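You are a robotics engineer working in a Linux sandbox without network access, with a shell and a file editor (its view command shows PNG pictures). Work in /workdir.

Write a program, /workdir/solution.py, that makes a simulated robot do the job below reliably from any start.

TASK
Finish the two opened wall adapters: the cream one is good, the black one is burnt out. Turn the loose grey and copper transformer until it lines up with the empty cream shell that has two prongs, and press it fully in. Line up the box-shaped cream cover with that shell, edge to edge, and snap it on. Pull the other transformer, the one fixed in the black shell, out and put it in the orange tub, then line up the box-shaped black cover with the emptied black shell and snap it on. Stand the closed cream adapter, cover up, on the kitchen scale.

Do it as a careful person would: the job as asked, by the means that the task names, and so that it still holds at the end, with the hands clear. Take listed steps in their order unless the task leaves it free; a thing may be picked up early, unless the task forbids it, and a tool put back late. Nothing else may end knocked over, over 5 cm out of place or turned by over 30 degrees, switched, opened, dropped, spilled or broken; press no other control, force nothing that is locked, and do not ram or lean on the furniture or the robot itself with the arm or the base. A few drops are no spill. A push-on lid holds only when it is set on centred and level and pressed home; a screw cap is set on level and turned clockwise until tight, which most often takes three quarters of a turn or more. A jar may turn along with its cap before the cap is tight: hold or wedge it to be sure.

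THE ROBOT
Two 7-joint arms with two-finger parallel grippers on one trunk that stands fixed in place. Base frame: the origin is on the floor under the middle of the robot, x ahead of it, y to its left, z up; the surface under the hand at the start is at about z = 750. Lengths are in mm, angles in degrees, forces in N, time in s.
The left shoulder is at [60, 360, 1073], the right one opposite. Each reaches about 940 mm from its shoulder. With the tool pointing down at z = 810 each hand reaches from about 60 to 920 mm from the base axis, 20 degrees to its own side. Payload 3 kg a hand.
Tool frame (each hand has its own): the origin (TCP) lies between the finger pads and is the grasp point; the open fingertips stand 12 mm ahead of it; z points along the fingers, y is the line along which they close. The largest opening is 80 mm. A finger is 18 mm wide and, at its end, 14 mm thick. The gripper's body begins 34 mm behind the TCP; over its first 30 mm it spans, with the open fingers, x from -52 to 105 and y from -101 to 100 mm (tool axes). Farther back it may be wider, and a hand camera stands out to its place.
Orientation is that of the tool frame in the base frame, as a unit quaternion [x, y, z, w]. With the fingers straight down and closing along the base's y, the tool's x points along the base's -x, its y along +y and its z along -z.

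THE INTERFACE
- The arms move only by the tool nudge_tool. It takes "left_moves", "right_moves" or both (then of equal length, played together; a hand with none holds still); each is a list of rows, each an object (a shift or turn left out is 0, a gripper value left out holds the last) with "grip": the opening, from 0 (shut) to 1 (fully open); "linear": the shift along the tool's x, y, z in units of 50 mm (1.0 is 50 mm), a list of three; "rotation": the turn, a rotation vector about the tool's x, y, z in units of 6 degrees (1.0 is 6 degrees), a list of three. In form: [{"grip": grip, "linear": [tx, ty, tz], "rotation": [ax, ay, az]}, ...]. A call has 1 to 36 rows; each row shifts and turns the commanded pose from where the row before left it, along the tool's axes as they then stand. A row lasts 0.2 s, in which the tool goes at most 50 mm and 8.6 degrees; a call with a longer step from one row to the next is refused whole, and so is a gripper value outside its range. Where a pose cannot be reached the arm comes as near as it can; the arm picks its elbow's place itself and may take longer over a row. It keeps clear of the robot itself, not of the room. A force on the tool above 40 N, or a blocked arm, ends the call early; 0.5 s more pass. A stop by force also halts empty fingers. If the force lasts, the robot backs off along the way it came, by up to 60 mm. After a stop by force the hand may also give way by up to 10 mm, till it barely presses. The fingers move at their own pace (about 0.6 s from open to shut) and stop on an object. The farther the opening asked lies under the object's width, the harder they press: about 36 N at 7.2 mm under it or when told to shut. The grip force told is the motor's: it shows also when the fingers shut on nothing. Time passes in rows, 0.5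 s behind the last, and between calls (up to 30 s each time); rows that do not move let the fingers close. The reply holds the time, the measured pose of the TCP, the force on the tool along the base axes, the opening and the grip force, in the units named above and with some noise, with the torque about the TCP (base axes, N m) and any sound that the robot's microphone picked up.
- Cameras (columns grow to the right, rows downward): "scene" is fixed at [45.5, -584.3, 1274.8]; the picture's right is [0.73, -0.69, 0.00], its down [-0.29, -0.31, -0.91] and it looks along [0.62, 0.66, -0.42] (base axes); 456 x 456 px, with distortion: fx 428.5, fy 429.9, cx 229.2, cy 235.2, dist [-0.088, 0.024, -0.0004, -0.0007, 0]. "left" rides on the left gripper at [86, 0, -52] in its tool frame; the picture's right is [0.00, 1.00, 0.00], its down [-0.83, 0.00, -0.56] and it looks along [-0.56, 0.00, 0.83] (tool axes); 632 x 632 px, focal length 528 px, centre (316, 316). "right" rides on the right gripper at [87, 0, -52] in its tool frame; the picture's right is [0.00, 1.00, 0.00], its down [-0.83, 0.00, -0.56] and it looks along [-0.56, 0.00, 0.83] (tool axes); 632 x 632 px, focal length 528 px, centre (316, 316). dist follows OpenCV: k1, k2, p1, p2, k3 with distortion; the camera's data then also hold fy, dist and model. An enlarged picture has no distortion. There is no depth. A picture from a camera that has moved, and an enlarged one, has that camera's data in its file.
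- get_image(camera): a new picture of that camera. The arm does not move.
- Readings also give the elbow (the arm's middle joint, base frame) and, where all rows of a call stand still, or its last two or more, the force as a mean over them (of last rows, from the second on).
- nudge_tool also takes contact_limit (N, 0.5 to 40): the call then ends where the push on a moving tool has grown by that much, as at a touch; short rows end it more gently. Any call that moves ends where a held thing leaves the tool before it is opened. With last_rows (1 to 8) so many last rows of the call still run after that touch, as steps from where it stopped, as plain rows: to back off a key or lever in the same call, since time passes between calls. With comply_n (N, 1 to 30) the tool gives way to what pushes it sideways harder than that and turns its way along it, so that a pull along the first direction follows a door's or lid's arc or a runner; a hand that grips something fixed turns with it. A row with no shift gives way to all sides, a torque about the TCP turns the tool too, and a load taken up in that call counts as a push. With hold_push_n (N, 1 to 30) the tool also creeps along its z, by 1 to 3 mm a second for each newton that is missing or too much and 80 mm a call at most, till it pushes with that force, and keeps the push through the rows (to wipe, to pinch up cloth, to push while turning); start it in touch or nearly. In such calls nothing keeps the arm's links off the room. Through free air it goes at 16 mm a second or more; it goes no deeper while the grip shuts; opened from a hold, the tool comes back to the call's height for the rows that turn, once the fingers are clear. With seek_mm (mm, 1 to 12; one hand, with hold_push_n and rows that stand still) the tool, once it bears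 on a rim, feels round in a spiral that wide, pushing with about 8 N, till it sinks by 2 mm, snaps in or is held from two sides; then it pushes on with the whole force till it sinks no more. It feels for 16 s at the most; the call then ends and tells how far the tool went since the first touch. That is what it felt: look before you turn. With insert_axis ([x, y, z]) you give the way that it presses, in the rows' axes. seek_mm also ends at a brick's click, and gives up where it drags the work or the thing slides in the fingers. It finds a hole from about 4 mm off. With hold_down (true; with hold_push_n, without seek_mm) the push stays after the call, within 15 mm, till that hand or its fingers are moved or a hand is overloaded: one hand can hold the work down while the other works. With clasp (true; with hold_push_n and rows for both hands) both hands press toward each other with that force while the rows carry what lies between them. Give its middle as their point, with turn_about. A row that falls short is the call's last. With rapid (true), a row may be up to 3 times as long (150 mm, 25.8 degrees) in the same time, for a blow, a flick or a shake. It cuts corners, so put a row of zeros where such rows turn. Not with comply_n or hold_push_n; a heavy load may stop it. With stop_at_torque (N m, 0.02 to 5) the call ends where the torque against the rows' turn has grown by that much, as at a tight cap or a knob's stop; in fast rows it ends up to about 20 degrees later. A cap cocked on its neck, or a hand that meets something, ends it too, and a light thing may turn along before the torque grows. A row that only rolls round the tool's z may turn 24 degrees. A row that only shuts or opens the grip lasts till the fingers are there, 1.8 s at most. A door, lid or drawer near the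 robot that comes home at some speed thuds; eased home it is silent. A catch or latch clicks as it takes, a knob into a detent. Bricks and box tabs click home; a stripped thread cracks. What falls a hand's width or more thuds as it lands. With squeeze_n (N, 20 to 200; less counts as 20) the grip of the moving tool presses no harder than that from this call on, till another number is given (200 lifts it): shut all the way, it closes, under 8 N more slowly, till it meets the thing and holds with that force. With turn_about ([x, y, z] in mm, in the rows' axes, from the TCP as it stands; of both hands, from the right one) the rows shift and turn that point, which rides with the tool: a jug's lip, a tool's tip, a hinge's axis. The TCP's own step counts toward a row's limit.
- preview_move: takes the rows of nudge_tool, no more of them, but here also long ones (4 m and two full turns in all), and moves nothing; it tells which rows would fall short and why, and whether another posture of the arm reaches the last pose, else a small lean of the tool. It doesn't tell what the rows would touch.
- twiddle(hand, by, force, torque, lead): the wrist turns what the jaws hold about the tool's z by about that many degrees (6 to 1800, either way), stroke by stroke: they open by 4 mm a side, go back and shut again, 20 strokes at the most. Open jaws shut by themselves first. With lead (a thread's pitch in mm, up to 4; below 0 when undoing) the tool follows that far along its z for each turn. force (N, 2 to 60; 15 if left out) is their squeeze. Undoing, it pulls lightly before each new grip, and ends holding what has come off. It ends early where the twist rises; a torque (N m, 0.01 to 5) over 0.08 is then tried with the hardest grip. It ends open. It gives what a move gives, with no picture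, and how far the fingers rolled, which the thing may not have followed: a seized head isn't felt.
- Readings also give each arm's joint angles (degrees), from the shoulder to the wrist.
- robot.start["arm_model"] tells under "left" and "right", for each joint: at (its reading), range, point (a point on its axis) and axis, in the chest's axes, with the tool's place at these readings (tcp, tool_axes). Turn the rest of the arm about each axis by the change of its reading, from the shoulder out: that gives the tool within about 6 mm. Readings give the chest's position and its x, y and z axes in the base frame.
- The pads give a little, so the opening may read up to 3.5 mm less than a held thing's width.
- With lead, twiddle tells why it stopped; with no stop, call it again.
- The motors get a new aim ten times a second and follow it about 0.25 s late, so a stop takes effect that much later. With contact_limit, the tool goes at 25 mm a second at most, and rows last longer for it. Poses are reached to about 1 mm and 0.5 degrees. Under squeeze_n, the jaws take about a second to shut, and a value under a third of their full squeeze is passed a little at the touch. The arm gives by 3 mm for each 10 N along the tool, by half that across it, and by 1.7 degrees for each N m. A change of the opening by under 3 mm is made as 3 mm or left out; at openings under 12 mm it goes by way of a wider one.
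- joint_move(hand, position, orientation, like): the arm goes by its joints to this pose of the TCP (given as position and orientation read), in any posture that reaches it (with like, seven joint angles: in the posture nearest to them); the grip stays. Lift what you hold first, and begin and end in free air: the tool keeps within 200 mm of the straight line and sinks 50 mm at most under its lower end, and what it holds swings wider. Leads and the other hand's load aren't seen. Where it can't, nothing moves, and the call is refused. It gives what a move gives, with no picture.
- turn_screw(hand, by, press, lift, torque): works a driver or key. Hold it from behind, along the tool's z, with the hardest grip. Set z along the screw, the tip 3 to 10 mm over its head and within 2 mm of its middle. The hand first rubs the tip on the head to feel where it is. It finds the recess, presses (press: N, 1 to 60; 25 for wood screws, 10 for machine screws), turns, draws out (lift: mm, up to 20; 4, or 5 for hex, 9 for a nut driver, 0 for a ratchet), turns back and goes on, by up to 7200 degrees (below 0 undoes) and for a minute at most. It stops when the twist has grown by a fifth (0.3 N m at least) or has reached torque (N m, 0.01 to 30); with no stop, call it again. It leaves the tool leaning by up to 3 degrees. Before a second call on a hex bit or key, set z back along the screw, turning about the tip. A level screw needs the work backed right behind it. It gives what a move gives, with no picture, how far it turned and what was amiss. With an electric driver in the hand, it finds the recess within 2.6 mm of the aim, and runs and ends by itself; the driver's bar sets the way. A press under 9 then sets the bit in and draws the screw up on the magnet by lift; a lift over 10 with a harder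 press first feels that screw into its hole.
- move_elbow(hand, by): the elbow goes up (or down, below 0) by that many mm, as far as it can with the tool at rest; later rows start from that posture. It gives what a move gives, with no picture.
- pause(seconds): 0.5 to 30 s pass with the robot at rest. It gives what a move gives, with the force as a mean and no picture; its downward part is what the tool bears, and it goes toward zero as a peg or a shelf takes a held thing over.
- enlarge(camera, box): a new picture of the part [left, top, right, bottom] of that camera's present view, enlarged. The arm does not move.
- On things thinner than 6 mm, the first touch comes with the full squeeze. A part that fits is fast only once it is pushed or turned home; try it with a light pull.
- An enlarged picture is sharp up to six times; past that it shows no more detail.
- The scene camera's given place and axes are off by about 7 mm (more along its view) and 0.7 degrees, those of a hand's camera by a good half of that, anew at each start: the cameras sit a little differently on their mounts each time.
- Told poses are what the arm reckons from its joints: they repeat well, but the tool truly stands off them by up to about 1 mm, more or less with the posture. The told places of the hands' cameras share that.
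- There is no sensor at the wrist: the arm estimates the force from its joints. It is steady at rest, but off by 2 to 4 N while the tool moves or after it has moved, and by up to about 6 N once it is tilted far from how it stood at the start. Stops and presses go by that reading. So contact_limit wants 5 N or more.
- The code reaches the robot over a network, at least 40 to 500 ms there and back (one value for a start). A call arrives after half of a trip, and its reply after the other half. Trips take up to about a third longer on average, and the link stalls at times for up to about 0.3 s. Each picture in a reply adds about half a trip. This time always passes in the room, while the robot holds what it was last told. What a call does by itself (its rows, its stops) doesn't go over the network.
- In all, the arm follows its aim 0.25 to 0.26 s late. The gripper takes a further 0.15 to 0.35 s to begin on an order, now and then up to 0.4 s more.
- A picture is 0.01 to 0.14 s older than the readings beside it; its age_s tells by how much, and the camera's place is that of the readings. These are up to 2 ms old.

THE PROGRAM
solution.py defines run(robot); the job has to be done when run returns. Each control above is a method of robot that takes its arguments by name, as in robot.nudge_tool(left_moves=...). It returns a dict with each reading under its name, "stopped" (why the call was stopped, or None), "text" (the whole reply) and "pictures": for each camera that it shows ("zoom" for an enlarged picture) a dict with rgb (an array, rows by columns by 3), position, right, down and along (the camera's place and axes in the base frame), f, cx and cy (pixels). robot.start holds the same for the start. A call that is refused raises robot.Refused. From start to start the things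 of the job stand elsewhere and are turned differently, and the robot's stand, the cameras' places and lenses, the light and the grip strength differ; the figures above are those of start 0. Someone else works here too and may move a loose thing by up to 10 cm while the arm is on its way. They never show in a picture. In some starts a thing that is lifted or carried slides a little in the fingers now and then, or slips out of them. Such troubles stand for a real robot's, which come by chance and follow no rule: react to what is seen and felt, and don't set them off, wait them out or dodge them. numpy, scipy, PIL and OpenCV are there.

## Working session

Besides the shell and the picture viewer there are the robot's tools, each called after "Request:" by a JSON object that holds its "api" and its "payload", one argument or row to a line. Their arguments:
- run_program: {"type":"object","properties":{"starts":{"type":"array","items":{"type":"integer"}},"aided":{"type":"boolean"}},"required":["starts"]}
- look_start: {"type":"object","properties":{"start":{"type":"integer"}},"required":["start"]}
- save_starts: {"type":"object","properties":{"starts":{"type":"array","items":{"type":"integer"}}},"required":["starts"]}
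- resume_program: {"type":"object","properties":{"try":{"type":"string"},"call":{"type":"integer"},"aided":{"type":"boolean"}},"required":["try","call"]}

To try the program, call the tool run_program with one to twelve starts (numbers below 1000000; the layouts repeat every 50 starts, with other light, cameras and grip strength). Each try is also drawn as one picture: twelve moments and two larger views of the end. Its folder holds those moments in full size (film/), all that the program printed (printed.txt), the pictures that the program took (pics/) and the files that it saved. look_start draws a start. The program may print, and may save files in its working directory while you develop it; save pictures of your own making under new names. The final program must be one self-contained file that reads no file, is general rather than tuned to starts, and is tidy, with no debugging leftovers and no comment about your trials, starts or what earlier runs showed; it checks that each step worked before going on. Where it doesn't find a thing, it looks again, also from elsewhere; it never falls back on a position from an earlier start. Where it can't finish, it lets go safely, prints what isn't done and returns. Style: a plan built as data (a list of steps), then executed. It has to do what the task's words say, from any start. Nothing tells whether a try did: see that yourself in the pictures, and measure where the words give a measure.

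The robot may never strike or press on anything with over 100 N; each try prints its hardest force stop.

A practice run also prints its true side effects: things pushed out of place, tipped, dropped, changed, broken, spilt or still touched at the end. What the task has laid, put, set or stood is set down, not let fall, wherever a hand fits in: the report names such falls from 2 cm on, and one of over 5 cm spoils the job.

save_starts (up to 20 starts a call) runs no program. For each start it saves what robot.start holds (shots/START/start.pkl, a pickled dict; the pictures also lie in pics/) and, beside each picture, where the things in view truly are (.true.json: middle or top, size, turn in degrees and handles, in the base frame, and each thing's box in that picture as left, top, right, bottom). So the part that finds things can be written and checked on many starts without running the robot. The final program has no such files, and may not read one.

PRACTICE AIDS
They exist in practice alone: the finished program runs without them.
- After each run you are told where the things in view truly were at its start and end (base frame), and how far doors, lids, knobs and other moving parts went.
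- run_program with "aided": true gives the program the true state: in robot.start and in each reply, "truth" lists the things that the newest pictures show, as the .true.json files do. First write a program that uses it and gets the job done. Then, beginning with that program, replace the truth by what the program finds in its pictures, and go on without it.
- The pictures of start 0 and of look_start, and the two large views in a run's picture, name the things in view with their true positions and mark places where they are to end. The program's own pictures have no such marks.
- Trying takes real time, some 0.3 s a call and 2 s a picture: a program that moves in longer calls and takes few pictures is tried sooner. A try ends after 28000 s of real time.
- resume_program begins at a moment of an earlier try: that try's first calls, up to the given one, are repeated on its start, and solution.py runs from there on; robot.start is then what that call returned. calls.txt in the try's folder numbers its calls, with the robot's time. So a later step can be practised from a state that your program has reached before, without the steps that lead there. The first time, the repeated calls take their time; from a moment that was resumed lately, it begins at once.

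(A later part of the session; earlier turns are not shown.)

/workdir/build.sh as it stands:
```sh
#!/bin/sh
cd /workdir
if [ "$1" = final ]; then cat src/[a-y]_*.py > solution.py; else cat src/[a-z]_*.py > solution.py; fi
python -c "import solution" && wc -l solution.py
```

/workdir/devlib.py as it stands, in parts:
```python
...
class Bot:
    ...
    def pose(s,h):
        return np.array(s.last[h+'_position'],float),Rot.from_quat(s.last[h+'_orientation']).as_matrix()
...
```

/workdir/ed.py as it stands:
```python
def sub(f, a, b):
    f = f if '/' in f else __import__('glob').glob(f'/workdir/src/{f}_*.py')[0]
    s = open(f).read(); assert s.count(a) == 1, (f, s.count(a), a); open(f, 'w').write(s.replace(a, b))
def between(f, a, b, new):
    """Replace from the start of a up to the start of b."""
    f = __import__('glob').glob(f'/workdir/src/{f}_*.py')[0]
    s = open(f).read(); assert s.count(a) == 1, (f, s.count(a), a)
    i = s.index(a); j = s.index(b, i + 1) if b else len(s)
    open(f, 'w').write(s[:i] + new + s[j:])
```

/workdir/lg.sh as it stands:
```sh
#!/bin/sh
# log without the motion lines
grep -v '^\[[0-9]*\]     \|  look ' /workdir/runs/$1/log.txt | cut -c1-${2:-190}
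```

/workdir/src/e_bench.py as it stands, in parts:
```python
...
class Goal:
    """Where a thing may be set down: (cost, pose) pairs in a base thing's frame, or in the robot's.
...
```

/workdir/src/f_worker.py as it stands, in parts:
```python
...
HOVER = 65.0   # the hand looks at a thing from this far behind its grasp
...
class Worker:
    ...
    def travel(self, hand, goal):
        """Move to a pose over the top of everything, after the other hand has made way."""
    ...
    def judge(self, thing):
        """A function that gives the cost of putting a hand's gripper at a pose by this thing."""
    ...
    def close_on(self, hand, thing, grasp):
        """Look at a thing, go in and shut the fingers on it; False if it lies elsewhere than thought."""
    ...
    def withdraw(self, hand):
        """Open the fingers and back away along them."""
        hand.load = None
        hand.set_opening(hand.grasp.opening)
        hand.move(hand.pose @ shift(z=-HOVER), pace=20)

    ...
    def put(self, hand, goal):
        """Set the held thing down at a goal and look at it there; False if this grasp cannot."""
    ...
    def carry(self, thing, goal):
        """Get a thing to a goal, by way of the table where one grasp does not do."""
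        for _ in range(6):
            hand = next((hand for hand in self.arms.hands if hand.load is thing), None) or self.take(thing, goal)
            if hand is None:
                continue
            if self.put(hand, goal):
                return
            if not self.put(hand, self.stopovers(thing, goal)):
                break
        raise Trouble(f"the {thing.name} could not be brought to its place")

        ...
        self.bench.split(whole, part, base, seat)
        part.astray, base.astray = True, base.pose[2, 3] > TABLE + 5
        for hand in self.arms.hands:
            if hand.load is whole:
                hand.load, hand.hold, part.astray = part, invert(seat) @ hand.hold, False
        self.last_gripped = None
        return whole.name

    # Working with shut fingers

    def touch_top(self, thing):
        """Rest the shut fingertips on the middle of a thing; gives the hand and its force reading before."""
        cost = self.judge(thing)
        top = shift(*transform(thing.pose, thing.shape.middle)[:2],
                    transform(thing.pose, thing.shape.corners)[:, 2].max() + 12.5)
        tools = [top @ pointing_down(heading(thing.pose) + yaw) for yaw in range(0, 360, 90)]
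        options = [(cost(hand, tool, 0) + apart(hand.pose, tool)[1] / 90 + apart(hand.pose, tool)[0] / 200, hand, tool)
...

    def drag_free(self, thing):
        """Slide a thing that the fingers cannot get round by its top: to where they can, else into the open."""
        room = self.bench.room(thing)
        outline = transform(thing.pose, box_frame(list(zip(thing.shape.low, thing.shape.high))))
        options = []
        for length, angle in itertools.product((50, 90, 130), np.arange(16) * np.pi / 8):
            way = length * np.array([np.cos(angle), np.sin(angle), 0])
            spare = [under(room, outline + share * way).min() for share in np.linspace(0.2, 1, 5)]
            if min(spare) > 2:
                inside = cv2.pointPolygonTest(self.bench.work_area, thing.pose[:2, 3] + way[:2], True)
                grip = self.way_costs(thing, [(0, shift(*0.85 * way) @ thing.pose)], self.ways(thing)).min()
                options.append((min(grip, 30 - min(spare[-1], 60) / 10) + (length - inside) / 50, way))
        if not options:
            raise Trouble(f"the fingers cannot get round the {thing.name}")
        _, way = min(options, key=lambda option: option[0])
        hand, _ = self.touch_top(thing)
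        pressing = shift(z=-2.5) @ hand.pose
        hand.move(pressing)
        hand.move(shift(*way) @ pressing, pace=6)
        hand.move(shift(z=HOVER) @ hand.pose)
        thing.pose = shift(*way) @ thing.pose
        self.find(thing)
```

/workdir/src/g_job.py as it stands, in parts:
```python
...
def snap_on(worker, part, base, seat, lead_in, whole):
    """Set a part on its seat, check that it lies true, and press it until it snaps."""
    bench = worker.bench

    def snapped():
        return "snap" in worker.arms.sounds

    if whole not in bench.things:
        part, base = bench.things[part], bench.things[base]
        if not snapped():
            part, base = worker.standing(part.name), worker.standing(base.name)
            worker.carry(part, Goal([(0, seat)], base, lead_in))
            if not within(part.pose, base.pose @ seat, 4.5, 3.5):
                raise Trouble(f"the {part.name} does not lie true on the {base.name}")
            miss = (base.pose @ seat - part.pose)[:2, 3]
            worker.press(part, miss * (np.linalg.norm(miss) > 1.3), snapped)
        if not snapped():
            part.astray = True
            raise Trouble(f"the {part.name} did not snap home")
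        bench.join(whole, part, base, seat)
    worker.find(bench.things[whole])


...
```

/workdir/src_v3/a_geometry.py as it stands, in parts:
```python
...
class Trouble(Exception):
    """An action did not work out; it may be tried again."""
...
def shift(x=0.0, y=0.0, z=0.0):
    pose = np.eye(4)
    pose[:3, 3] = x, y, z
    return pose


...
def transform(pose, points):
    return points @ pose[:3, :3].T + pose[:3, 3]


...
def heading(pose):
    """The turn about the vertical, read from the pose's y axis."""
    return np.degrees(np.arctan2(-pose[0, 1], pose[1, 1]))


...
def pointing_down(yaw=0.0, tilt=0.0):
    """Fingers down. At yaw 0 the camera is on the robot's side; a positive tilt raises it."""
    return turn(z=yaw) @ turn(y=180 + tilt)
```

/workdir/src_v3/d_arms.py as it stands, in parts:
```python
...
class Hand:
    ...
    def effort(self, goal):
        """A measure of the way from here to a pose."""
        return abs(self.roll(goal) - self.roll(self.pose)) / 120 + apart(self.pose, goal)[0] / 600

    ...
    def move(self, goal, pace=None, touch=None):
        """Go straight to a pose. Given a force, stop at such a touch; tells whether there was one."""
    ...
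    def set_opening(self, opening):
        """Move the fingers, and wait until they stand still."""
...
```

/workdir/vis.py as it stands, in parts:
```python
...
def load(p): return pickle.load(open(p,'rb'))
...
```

```bash
cd /workdir; rm -rf src_v4; cp -r src src_v4; cat ed.py; python - <<'EOF'
from ed import *
between('f', '    # Working with shut fingers', '    def drag_free', '''    # Pressing and dragging

    def press(self, hand, thing, place, snapped):
        """Grip a thing afresh and press it down on its place, harder and harder, until it has snapped home.

        The arm is steered against its drift under the load. At full force it feels round in a small circle.
        """
        if not self.close_on(hand, thing, hand.grasp):
            raise Trouble(f"the {thing.name} has moved")
        unloaded, spot = hand.force, (place @ hand.hold)[:2, 3]

        def push(aim, force):
            felt = hand.force - unloaded
            step = [*aim - hand.pose[:2, 3] + felt[:2] / 4, max((felt[2] - force) / 2.8, -4)]
            hand.move(shift(*step) @ hand.pose, touch=30)

        stages = [(spot, force) for force in (3, 7, 11, 15, 19, 23, 27, 30, 32, 32)]
        stages += [(spot + 2.5 * np.array([np.cos(a), np.sin(a)]), 32) for a in np.arange(9) * np.pi / 4]
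        for aim, force in stages:
            if snapped() and force > 15:
                break
            push(aim, force)
        push(hand.pose[:2, 3], 4)
        self.withdraw(hand)

    def touch_top(self, thing):
        """Rest the shut fingertips on the middle of a thing; gives the hand."""
        cost = self.judge(thing)
        top = shift(*transform(thing.pose, thing.shape.middle)[:2],
                    transform(thing.pose, thing.shape.corners)[:, 2].max() + 12.5)
        tools = [top @ pointing_down(heading(thing.pose) + yaw) for yaw in range(0, 360, 90)]
        options = [(cost(hand, tool, 0) + hand.effort(tool), hand, tool) for hand in self.arms.hands for tool in tools]
        total, hand, tool = min(options, key=lambda option: option[0])
        if total == np.inf:
            raise Trouble(f"the top of the {thing.name} is out of reach")
        self.travel(hand, shift(z=25) @ tool)
        hand.set_opening(0)
        hand.move(shift(z=8) @ tool)
        if not hand.move(shift(z=-8) @ tool, pace=2, touch=6) or abs(hand.pose[2, 3] - tool[2, 3]) > 4:
            hand.move(shift(z=HOVER) @ tool)
            thing.astray = True
            raise Trouble(f"the top of the {thing.name} was not felt where it should be")
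        return hand

''')
sub('f', "hand, _ = self.touch_top(thing)", "hand = self.touch_top(thing)")
sub('f', '''"""Get a thing to a goal, by way of the table where one grasp does not do."""''', '''"""Get a thing to a goal, by way of the table where one grasp does not do; gives the last hand used."""''')
sub('f', '''            if self.put(hand, goal):
                return
''', '''            if self.put(hand, goal):
                return hand
''')
sub('g', "            worker.carry(part, Goal([(0, seat)], base, lead_in))", "            hand = worker.carry(part, Goal([(0, seat)], base, lead_in))")
sub('g', '''            miss = (base.pose @ seat - part.pose)[:2, 3]
            worker.press(part, miss * (np.linalg.norm(miss) > 1.3), snapped)
''', '''            worker.press(hand, part, base.pose @ seat, snapped)
''')
EOF
grep -n "def press" -B3 -A3 src/f_worker.py; grep -n "def drag_free" -B3 -A2 src/f_worker.py; ./build.sh
```

```text
def sub(f, a, b):
    f = f if '/' in f else __import__('glob').glob(f'/workdir/src/{f}_*.py')[0]
    s = open(f).read(); assert s.count(a) == 1, (f, s.count(a), a); open(f, 'w').write(s.replace(a, b))
def between(f, a, b, new):
    """Replace from the start of a up to the start of b."""
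    f = __import__('glob').glob(f'/workdir/src/{f}_*.py')[0]
    s = open(f).read(); assert s.count(a) == 1, (f, s.count(a), a)
    i = s.index(a); j = s.index(b, i + 1) if b else len(s)
    open(f, 'w').write(s[:i] + new + s[j:])
381-
382-    # Pressing and dragging
383-
384:    def press(self, hand, thing, place, snapped):
385-        """Grip a thing afresh and press it down on its place, harder and harder, until it has snapped home.
386-
387-        The arm is steered against its drift under the load. At full force it feels round in a small circle.
423-            raise Trouble(f"the top of the {thing.name} was not felt where it should be")
424-        return hand
425-
426:    def drag_free(self, thing):
427-        """Slide a thing that the fingers cannot get round by its top: to where they can, else into the open."""
428-        room = self.bench.room(thing)
1854 solution.py
```

```bash
cd /workdir; ./lg.sh 034_start50 200 | tail -32; echo; ./lg.sh 034_start37 200 | sed -n '12,50p'
```

```text
[146]   LOAD v040 open black adapter change [ 0.6 -0.3 -0.1] [-0.  -0.7 -0.2] ERR(0.3 1.6 -0.2 y-0.3) tilt1 0.78/0.9
[153]   REC v041 open black adapter True (601.6 21.2 750.0 y-25.0 l0.0) moved 0.6 0.0 ERR(-0.1 0.5 0.0 y-0.0) tilt0 0.83/0.9 0.71/0.9 0.1s
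[157]   REC v042 open black adapter True (601.1 19.3 750.0 y-24.8 l0.0) moved 2.0 0.2 ERR(0.2 -1.5 0.0 y0.2) tilt0 0.77/0.9 0.68/0.9 0.2s
[185]   REC v043 burnt transformer True (602.5 11.2 753.0 y-24.6 l0.2) moved 2.2 0.1 ERR(0.1 -0.3 -1.0 y-0.6) tilt0 0.87/0.9 0.75/0.9 0.2s
[185] STEP put that transformer in the orange tub t 300.9 cpu 57
[189]   REC v044 tub True (830.5 260.6 750.0 y92.0 l0.0) moved 1.6 0.0 ERR(-0.6 0.5 0.0 y180.0) tilt0 0.89/1.0 0.90/1.0 0.2s
[192]   REC v045 burnt transformer True (603.0 12.9 753.0 y-24.3 l0.2) moved 1.8 0.4 ERR(-0.1 1.5 -1.0 y-0.3) tilt0 0.89/0.9 0.74/0.9 0.2s
[200]   LOAD v046 burnt transformer change [1.4 0.3 1.2] [-0.1 -1.3  0. ] ERR(0.8 2.3 0.5 y-0.0) tilt1 0.77/0.9
[207]   REC v047 burnt transformer True (808.7 259.8 754.0 y1.9 l0.0) moved 0.2 0.1 ERR(0.5 1.7 0.0 y-0.1) tilt0 0.79/0.9 0.63/0.9 0.1s
[210]   REC v048 tub True (830.9 260.8 750.0 y92.0 l0.0) moved 0.4 0.0 ERR(-0.7 0.9 0.0 y180.0) tilt0 0.90/1.0 0.90/1.0 0.1s
[210] STEP snap the black cover on t 339.2 cpu 58
[213]   REC v049 black cover True (600.6 170.8 750.0 y-90.0 l0.0) moved 0.3 0.0 ERR(-0.8 0.6 0.0 y0.0) tilt0 0.86/1.0 0.64/1.0 0.1s
[219] PRINT FAULT black cover (598.0 119.5 803.2 y-70.2 l0.3)
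[222] PRINT Trouble (snap the black cover on): the black cover slipped out of the fingers.
[222] STEP snap the black cover on t 354.5 cpu 58
[227]   REC v050 black shell True (601.8 22.3 750.0 y-24.6 l0.2) moved 3.2 0.1 ERR(-2.2 0.7 0.0 y0.4) tilt0 0.64/0.9 0.54/0.9 0.35/0.9 0.53/0.9 0.53/0.9 0.33/0.9 0.62/0.9 0.51/0.9 0.26/0.9 0.60/0.9 0.
[227]   ANY [50, 51] black cover True (762.2 138.0 810.5 y78.8 l86.6) side 1 lean 93 propped True TRUE [] mid [762.3 153.  809.6] 0.85/1.0 0.82/1.0 0.82/1.0 0.82/1.0 0.81/1.0 flat ['0.56/1.0'] 32.8s
[229]   ANY [52] black cover True (818.1 138.1 790.7 y-89.9 l86.3) side 4 lean 94 propped True TRUE [] mid [818.1 153.1 789.7] 0.77/0.9 0.74/1.0 0.73/1.0 0.71/1.0 0.71/1.0 flat ['0.40/1.0'] 10.1s
[229] PRINT Trouble (snap the black cover on): the fingers cannot get round the black cover.
[229] STEP snap the black cover on t 377.6 cpu 76
[229] PRINT Trouble (snap the black cover on): the fingers cannot get round the black cover.
[229] STEP snap the black cover on t 377.6 cpu 76
[229] PRINT Trouble (snap the black cover on): the fingers cannot get round the black cover.
[229] STEP snap the black cover on t 377.6 cpu 76
[229] PRINT Trouble (snap the black cover on): the fingers cannot get round the black cover.
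[229] STEP snap the black cover on t 377.6 cpu 76
[229] PRINT Trouble (snap the black cover on): the fingers cannot get round the black cover.
[229] STEP snap the black cover on t 377.6 cpu 76
[229] PRINT Trouble (snap the black cover on): the fingers cannot get round the black cover.
[229] STEP snap the black cover on t 377.6 cpu 77
[229] PRINT Trouble (snap the black cover on): the fingers cannot get round the black cover.
[230] PRINT Not done: snap the black cover on; stand the black adapter as it stood; stand the cream adapter on the scale; take the hands away.

[50]   REC v023 loose transformer True (554.6 -69.0 750.0 y-156.7 l0.0) moved 0.5 0.0 ERR(0.6 -0.0 0.0 y0.3) tilt0 0.89/0.9 0.74/0.9 0.0s
[56] PRINT FAULT loose transformer (447.1 -203.5 810.7 y-96.0 l0.1)
[59] PRINT Trouble (press the loose transformer into the cream shell): the loose transformer slipped out of the fingers.
[59] STEP press the loose transformer into the cream shell t 113.0 cpu 35
[64]   REC v024 cream shell True (446.3 -223.5 750.0 y-79.0 l0.0) moved 12.0 10.1 ERR(-0.5 0.3 0.0 y0.0) tilt0 0.46/0.9 0.42/0.9 0.76/0.9 0.76/0.9 0.22/0.9 0.21/0.9 0.46/0.9 0.10/0.9 0.16/0.9 0.38/0.9
[64]   ANY [24, 25] loose transformer True (424.5 -217.4 782.9 y-56.0 l85.4) side 3 lean 85 propped True TRUE [([446.0, -226.0, 781.0], -127.0, 87), ([451.0, -215.0, 761.0], -79.0, 0)] mid [ 435.6 -23
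[66]   ANY [26] loose transformer True (429.2 -213.9 776.5 y-54.4 l86.6) side 3 lean 87 propped True TRUE [([446.0, -226.0, 781.0], -127.0, 87), ([451.0, -215.0, 761.0], -79.0, 0)] mid [ 440.3 -229.3 
[69]   REC v027 loose transformer True (427.4 -214.6 776.8 y124.8 l86.2) moved 2.0 172.8 TRUE [([446.0, -226.0, 781.0], -127.0, 87), ([451.0, -215.0, 761.0], -79.0, 0)] mid [ 438.4 -230.   778.1] 0.57
[72]   REC v028 loose transformer True (427.5 -214.1 777.3 y-56.3 l87.1) moved 0.7 179.8 TRUE [([446.0, -226.0, 781.0], -127.0, 87), ([451.0, -215.0, 761.0], -79.0, 0)] mid [ 438.1 -229.8  778.2] 0.51
[75]   REC v029 loose transformer True (427.9 -214.4 777.3 y-56.0 l87.0) moved 0.5 0.3 TRUE [([446.0, -226.0, 781.0], -127.0, 87), ([451.0, -215.0, 761.0], -79.0, 0)] mid [ 438.7 -230.   778.3] 0.66/0
[81] PRINT Trouble (press the loose transformer into the cream shell): the loose transformer slipped out of the fingers.
[81] STEP press the loose transformer into the cream shell t 177.5 cpu 77
[86]   REC v030 cream cover True (619.5 -319.7 750.0 y-90.1 l0.0) moved 0.3 0.0 ERR(-0.3 -0.5 0.0 y-0.1) tilt0 0.95/1.0 0.69/1.0 0.1s
[86]   REC v030 cream shell True (423.6 -211.2 750.0 y-47.7 l0.0) moved 25.9 31.2 ERR(-0.8 0.8 0.0 y0.3) tilt0 0.09/0.9 0.09/0.9 0.10/0.9 0.23/0.9 0.28/0.9 0.00/0.9 0.10/0.9 0.09/0.9 -0.04/0.9 0.06/0.
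[86]   ANY [30, 31] loose transformer True (501.3 -198.8 750.0 y-50.6 l0.0) side 0 lean 0 propped False ERR(-0.0 0.9 0.0 y0.4) tilt0 0.90/0.9 0.90/0.9 0.84/0.9 0.84/0.9 0.81/0.9 flat ['0.90/0.9'] 15.7
[88]   ANY [32] loose transformer True (500.9 -198.3 750.0 y-50.6 l0.0) side 0 lean 0 propped False ERR(-0.7 0.8 0.0 y0.4) tilt0 0.84/0.9 0.84/0.9 0.84/0.9 0.84/0.9 0.83/0.9 flat ['0.82/0.9'] 5.4s
[91]   REC v033 loose transformer True (500.7 -198.7 750.0 y-50.5 l0.0) moved 0.4 0.1 ERR(-0.5 0.4 0.0 y0.5) tilt0 0.86/0.9 0.70/0.9 0.1s
[97] PRINT Trouble (press the loose transformer into the cream shell): the loose transformer slipped out of the fingers.
[97] STEP press the loose transformer into the cream shell t 212.0 cpu 93
[102]   REC v034 cream shell True (423.5 -212.3 750.0 y-48.1 l0.0) moved 1.2 0.4 ERR(-0.0 -0.1 0.0 y-0.1) tilt0 0.88/0.9 0.79/0.9 0.0s
[102]   ANY [34, 35] loose transformer True (502.5 -197.9 750.0 y-50.4 l0.0) side 0 lean 0 propped False ERR(-0.6 0.1 0.0 y-0.4) tilt0 0.92/0.9 0.91/0.9 0.91/0.9 0.88/0.9 0.88/0.9 flat ['0.92/0.9'] 12
[104]   ANY [36] loose transformer True (502.6 -197.7 749.3 y-50.4 l0.0) side 0 lean 0 propped True ERR(-0.7 0.3 -0.7 y-0.4) tilt0 0.87/0.9 0.86/0.9 0.86/0.9 0.82/0.9 0.82/0.9 flat ['0.82/0.9'] 6.1s
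[107]   REC v037 loose transformer True (502.6 -197.3 749.1 y-50.3 l0.2) moved 0.4 0.2 ERR(-1.0 0.6 -0.9 y-0.3) tilt0 0.89/0.9 0.74/0.9 0.1s
[113] PRINT FAULT loose transformer (455.7 -197.6 806.7 y-49.0 l0.2)
[116] PRINT Trouble (press the loose transformer into the cream shell): the loose transformer slipped out of the fingers.
[116] STEP press the loose transformer into the cream shell t 251.6 cpu 108
[121]   REC v038 cream shell False (423.5 -212.3 750.0 y-48.1 l0.0) moved 0.0 0.0 ERR(282.3 -177.0 0.0 y41.9) tilt0 0.03/0.9 0.07/0.9 0.03/0.9 0.01/0.9 0.02/0.9 0.02/0.9 0.03/0.9 0.00/0.9 -0.00/0.9 0.
[121]   ANY [38, 39] loose transformer True (497.8 -269.2 787.9 y-42.5 l0.0) side 5 lean 180 propped False TRUE [([506.0, -266.0, 769.0], 138.0, 180)] mid [ 497.8 -269.2  768.9] 0.92/0.9 0.91/0.9 0.88
[123]   ANY [40] loose transformer True (499.8 -267.9 750.1 y-42.8 l3.7) side 0 lean 4 propped True ERR(0.3 13.5 0.1 y179.2) tilt180 0.90/0.9 0.84/0.9 0.83/0.9 0.83/0.9 0.82/0.9 flat ['0.75/0.9'] 6.7s
[126]   REC v041 loose transformer True (500.9 -266.0 749.8 y-42.4 l5.1) moved 2.2 1.5 ERR(0.8 11.4 -0.2 y179.6) tilt180 0.77/0.9 0.66/0.9 0.1s
[133]   LOAD v042 loose transformer change [0. 0. 0.] [-0. -0.  0.] ERR(-1.7 12.5 -0.5 y178.9) tilt173 0.45/0.9 0.47/0.9 0.46/0.9 0.44/0.9 0.21/0.8 0.47/0.8 0.23/0.8 0.40/0.9 0.37/0.9 0.29/0.9 0.23/0.
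[133]   REC v042 cream shell False (423.5 -212.3 750.0 y-48.1 l0.0) moved 0.0 0.0 ERR(282.3 -177.0 0.0 y41.9) tilt0 0.04/0.9 0.03/0.8 0.02/0.9 -0.01/0.9 -0.02/0.9 0.02/0.9 0.05/0.9 0.06/0.8 0.04/0.9 0
[135]   REC v043 cream shell False (423.5 -212.3 750.0 y-48.1 l0.0) moved 0.0 0.0 ERR(282.3 -177.0 0.0 y41.9) tilt0 0.03/0.6 0.03/0.7 0.01/0.8 0.05/0.7 -0.00/0.6 0.04/0.7 0.01/0.6 0.03/0.5 0.05/0.6 0.
[137]   REC v044 cream shell False (423.5 -212.3 750.0 y-48.1 l0.0) moved 0.0 0.0 ERR(282.3 -177.0 0.0 y41.9) tilt0 0.00/0.6 0.02/0.6 0.00/0.7 -0.01/0.5 0.02/0.4 -0.02/0.7 0.00/0.6 -0.01/0.5 -0.04/0.8
[137] PRINT Trouble (press the loose transformer into the cream shell): the cream shell is not to be seen.
[137] STEP press the loose transformer into the cream shell t 301.0 cpu 131
[139]   LOAD v045 loose transformer change [0. 0. 0.] [-0.  0. -0.] ERR(-1.4 11.8 -0.5 y179.2) tilt173 0.45/0.9 0.41/0.9 0.40/0.9 0.33/0.8 0.58/0.8 0.54/0.7 0.37/0.8 0.48/0.9 0.34/0.9 0.53/0.9 0.26/0.
[146]   REC v046 loose transformer True (461.6 -224.2 750.0 y30.5 l0.0) moved 4.5 0.5 ERR(0.7 15.4 0.0 y179.5) tilt180 0.80/0.9 0.68/0.9 0.2s
[151]   REC v047 loose transformer True (461.2 -223.7 750.0 y30.8 l0.0) moved 0.6 0.3 ERR(0.8 14.8 0.0 y179.8) tilt180 0.84/0.9 0.74/0.9 0.2s
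```

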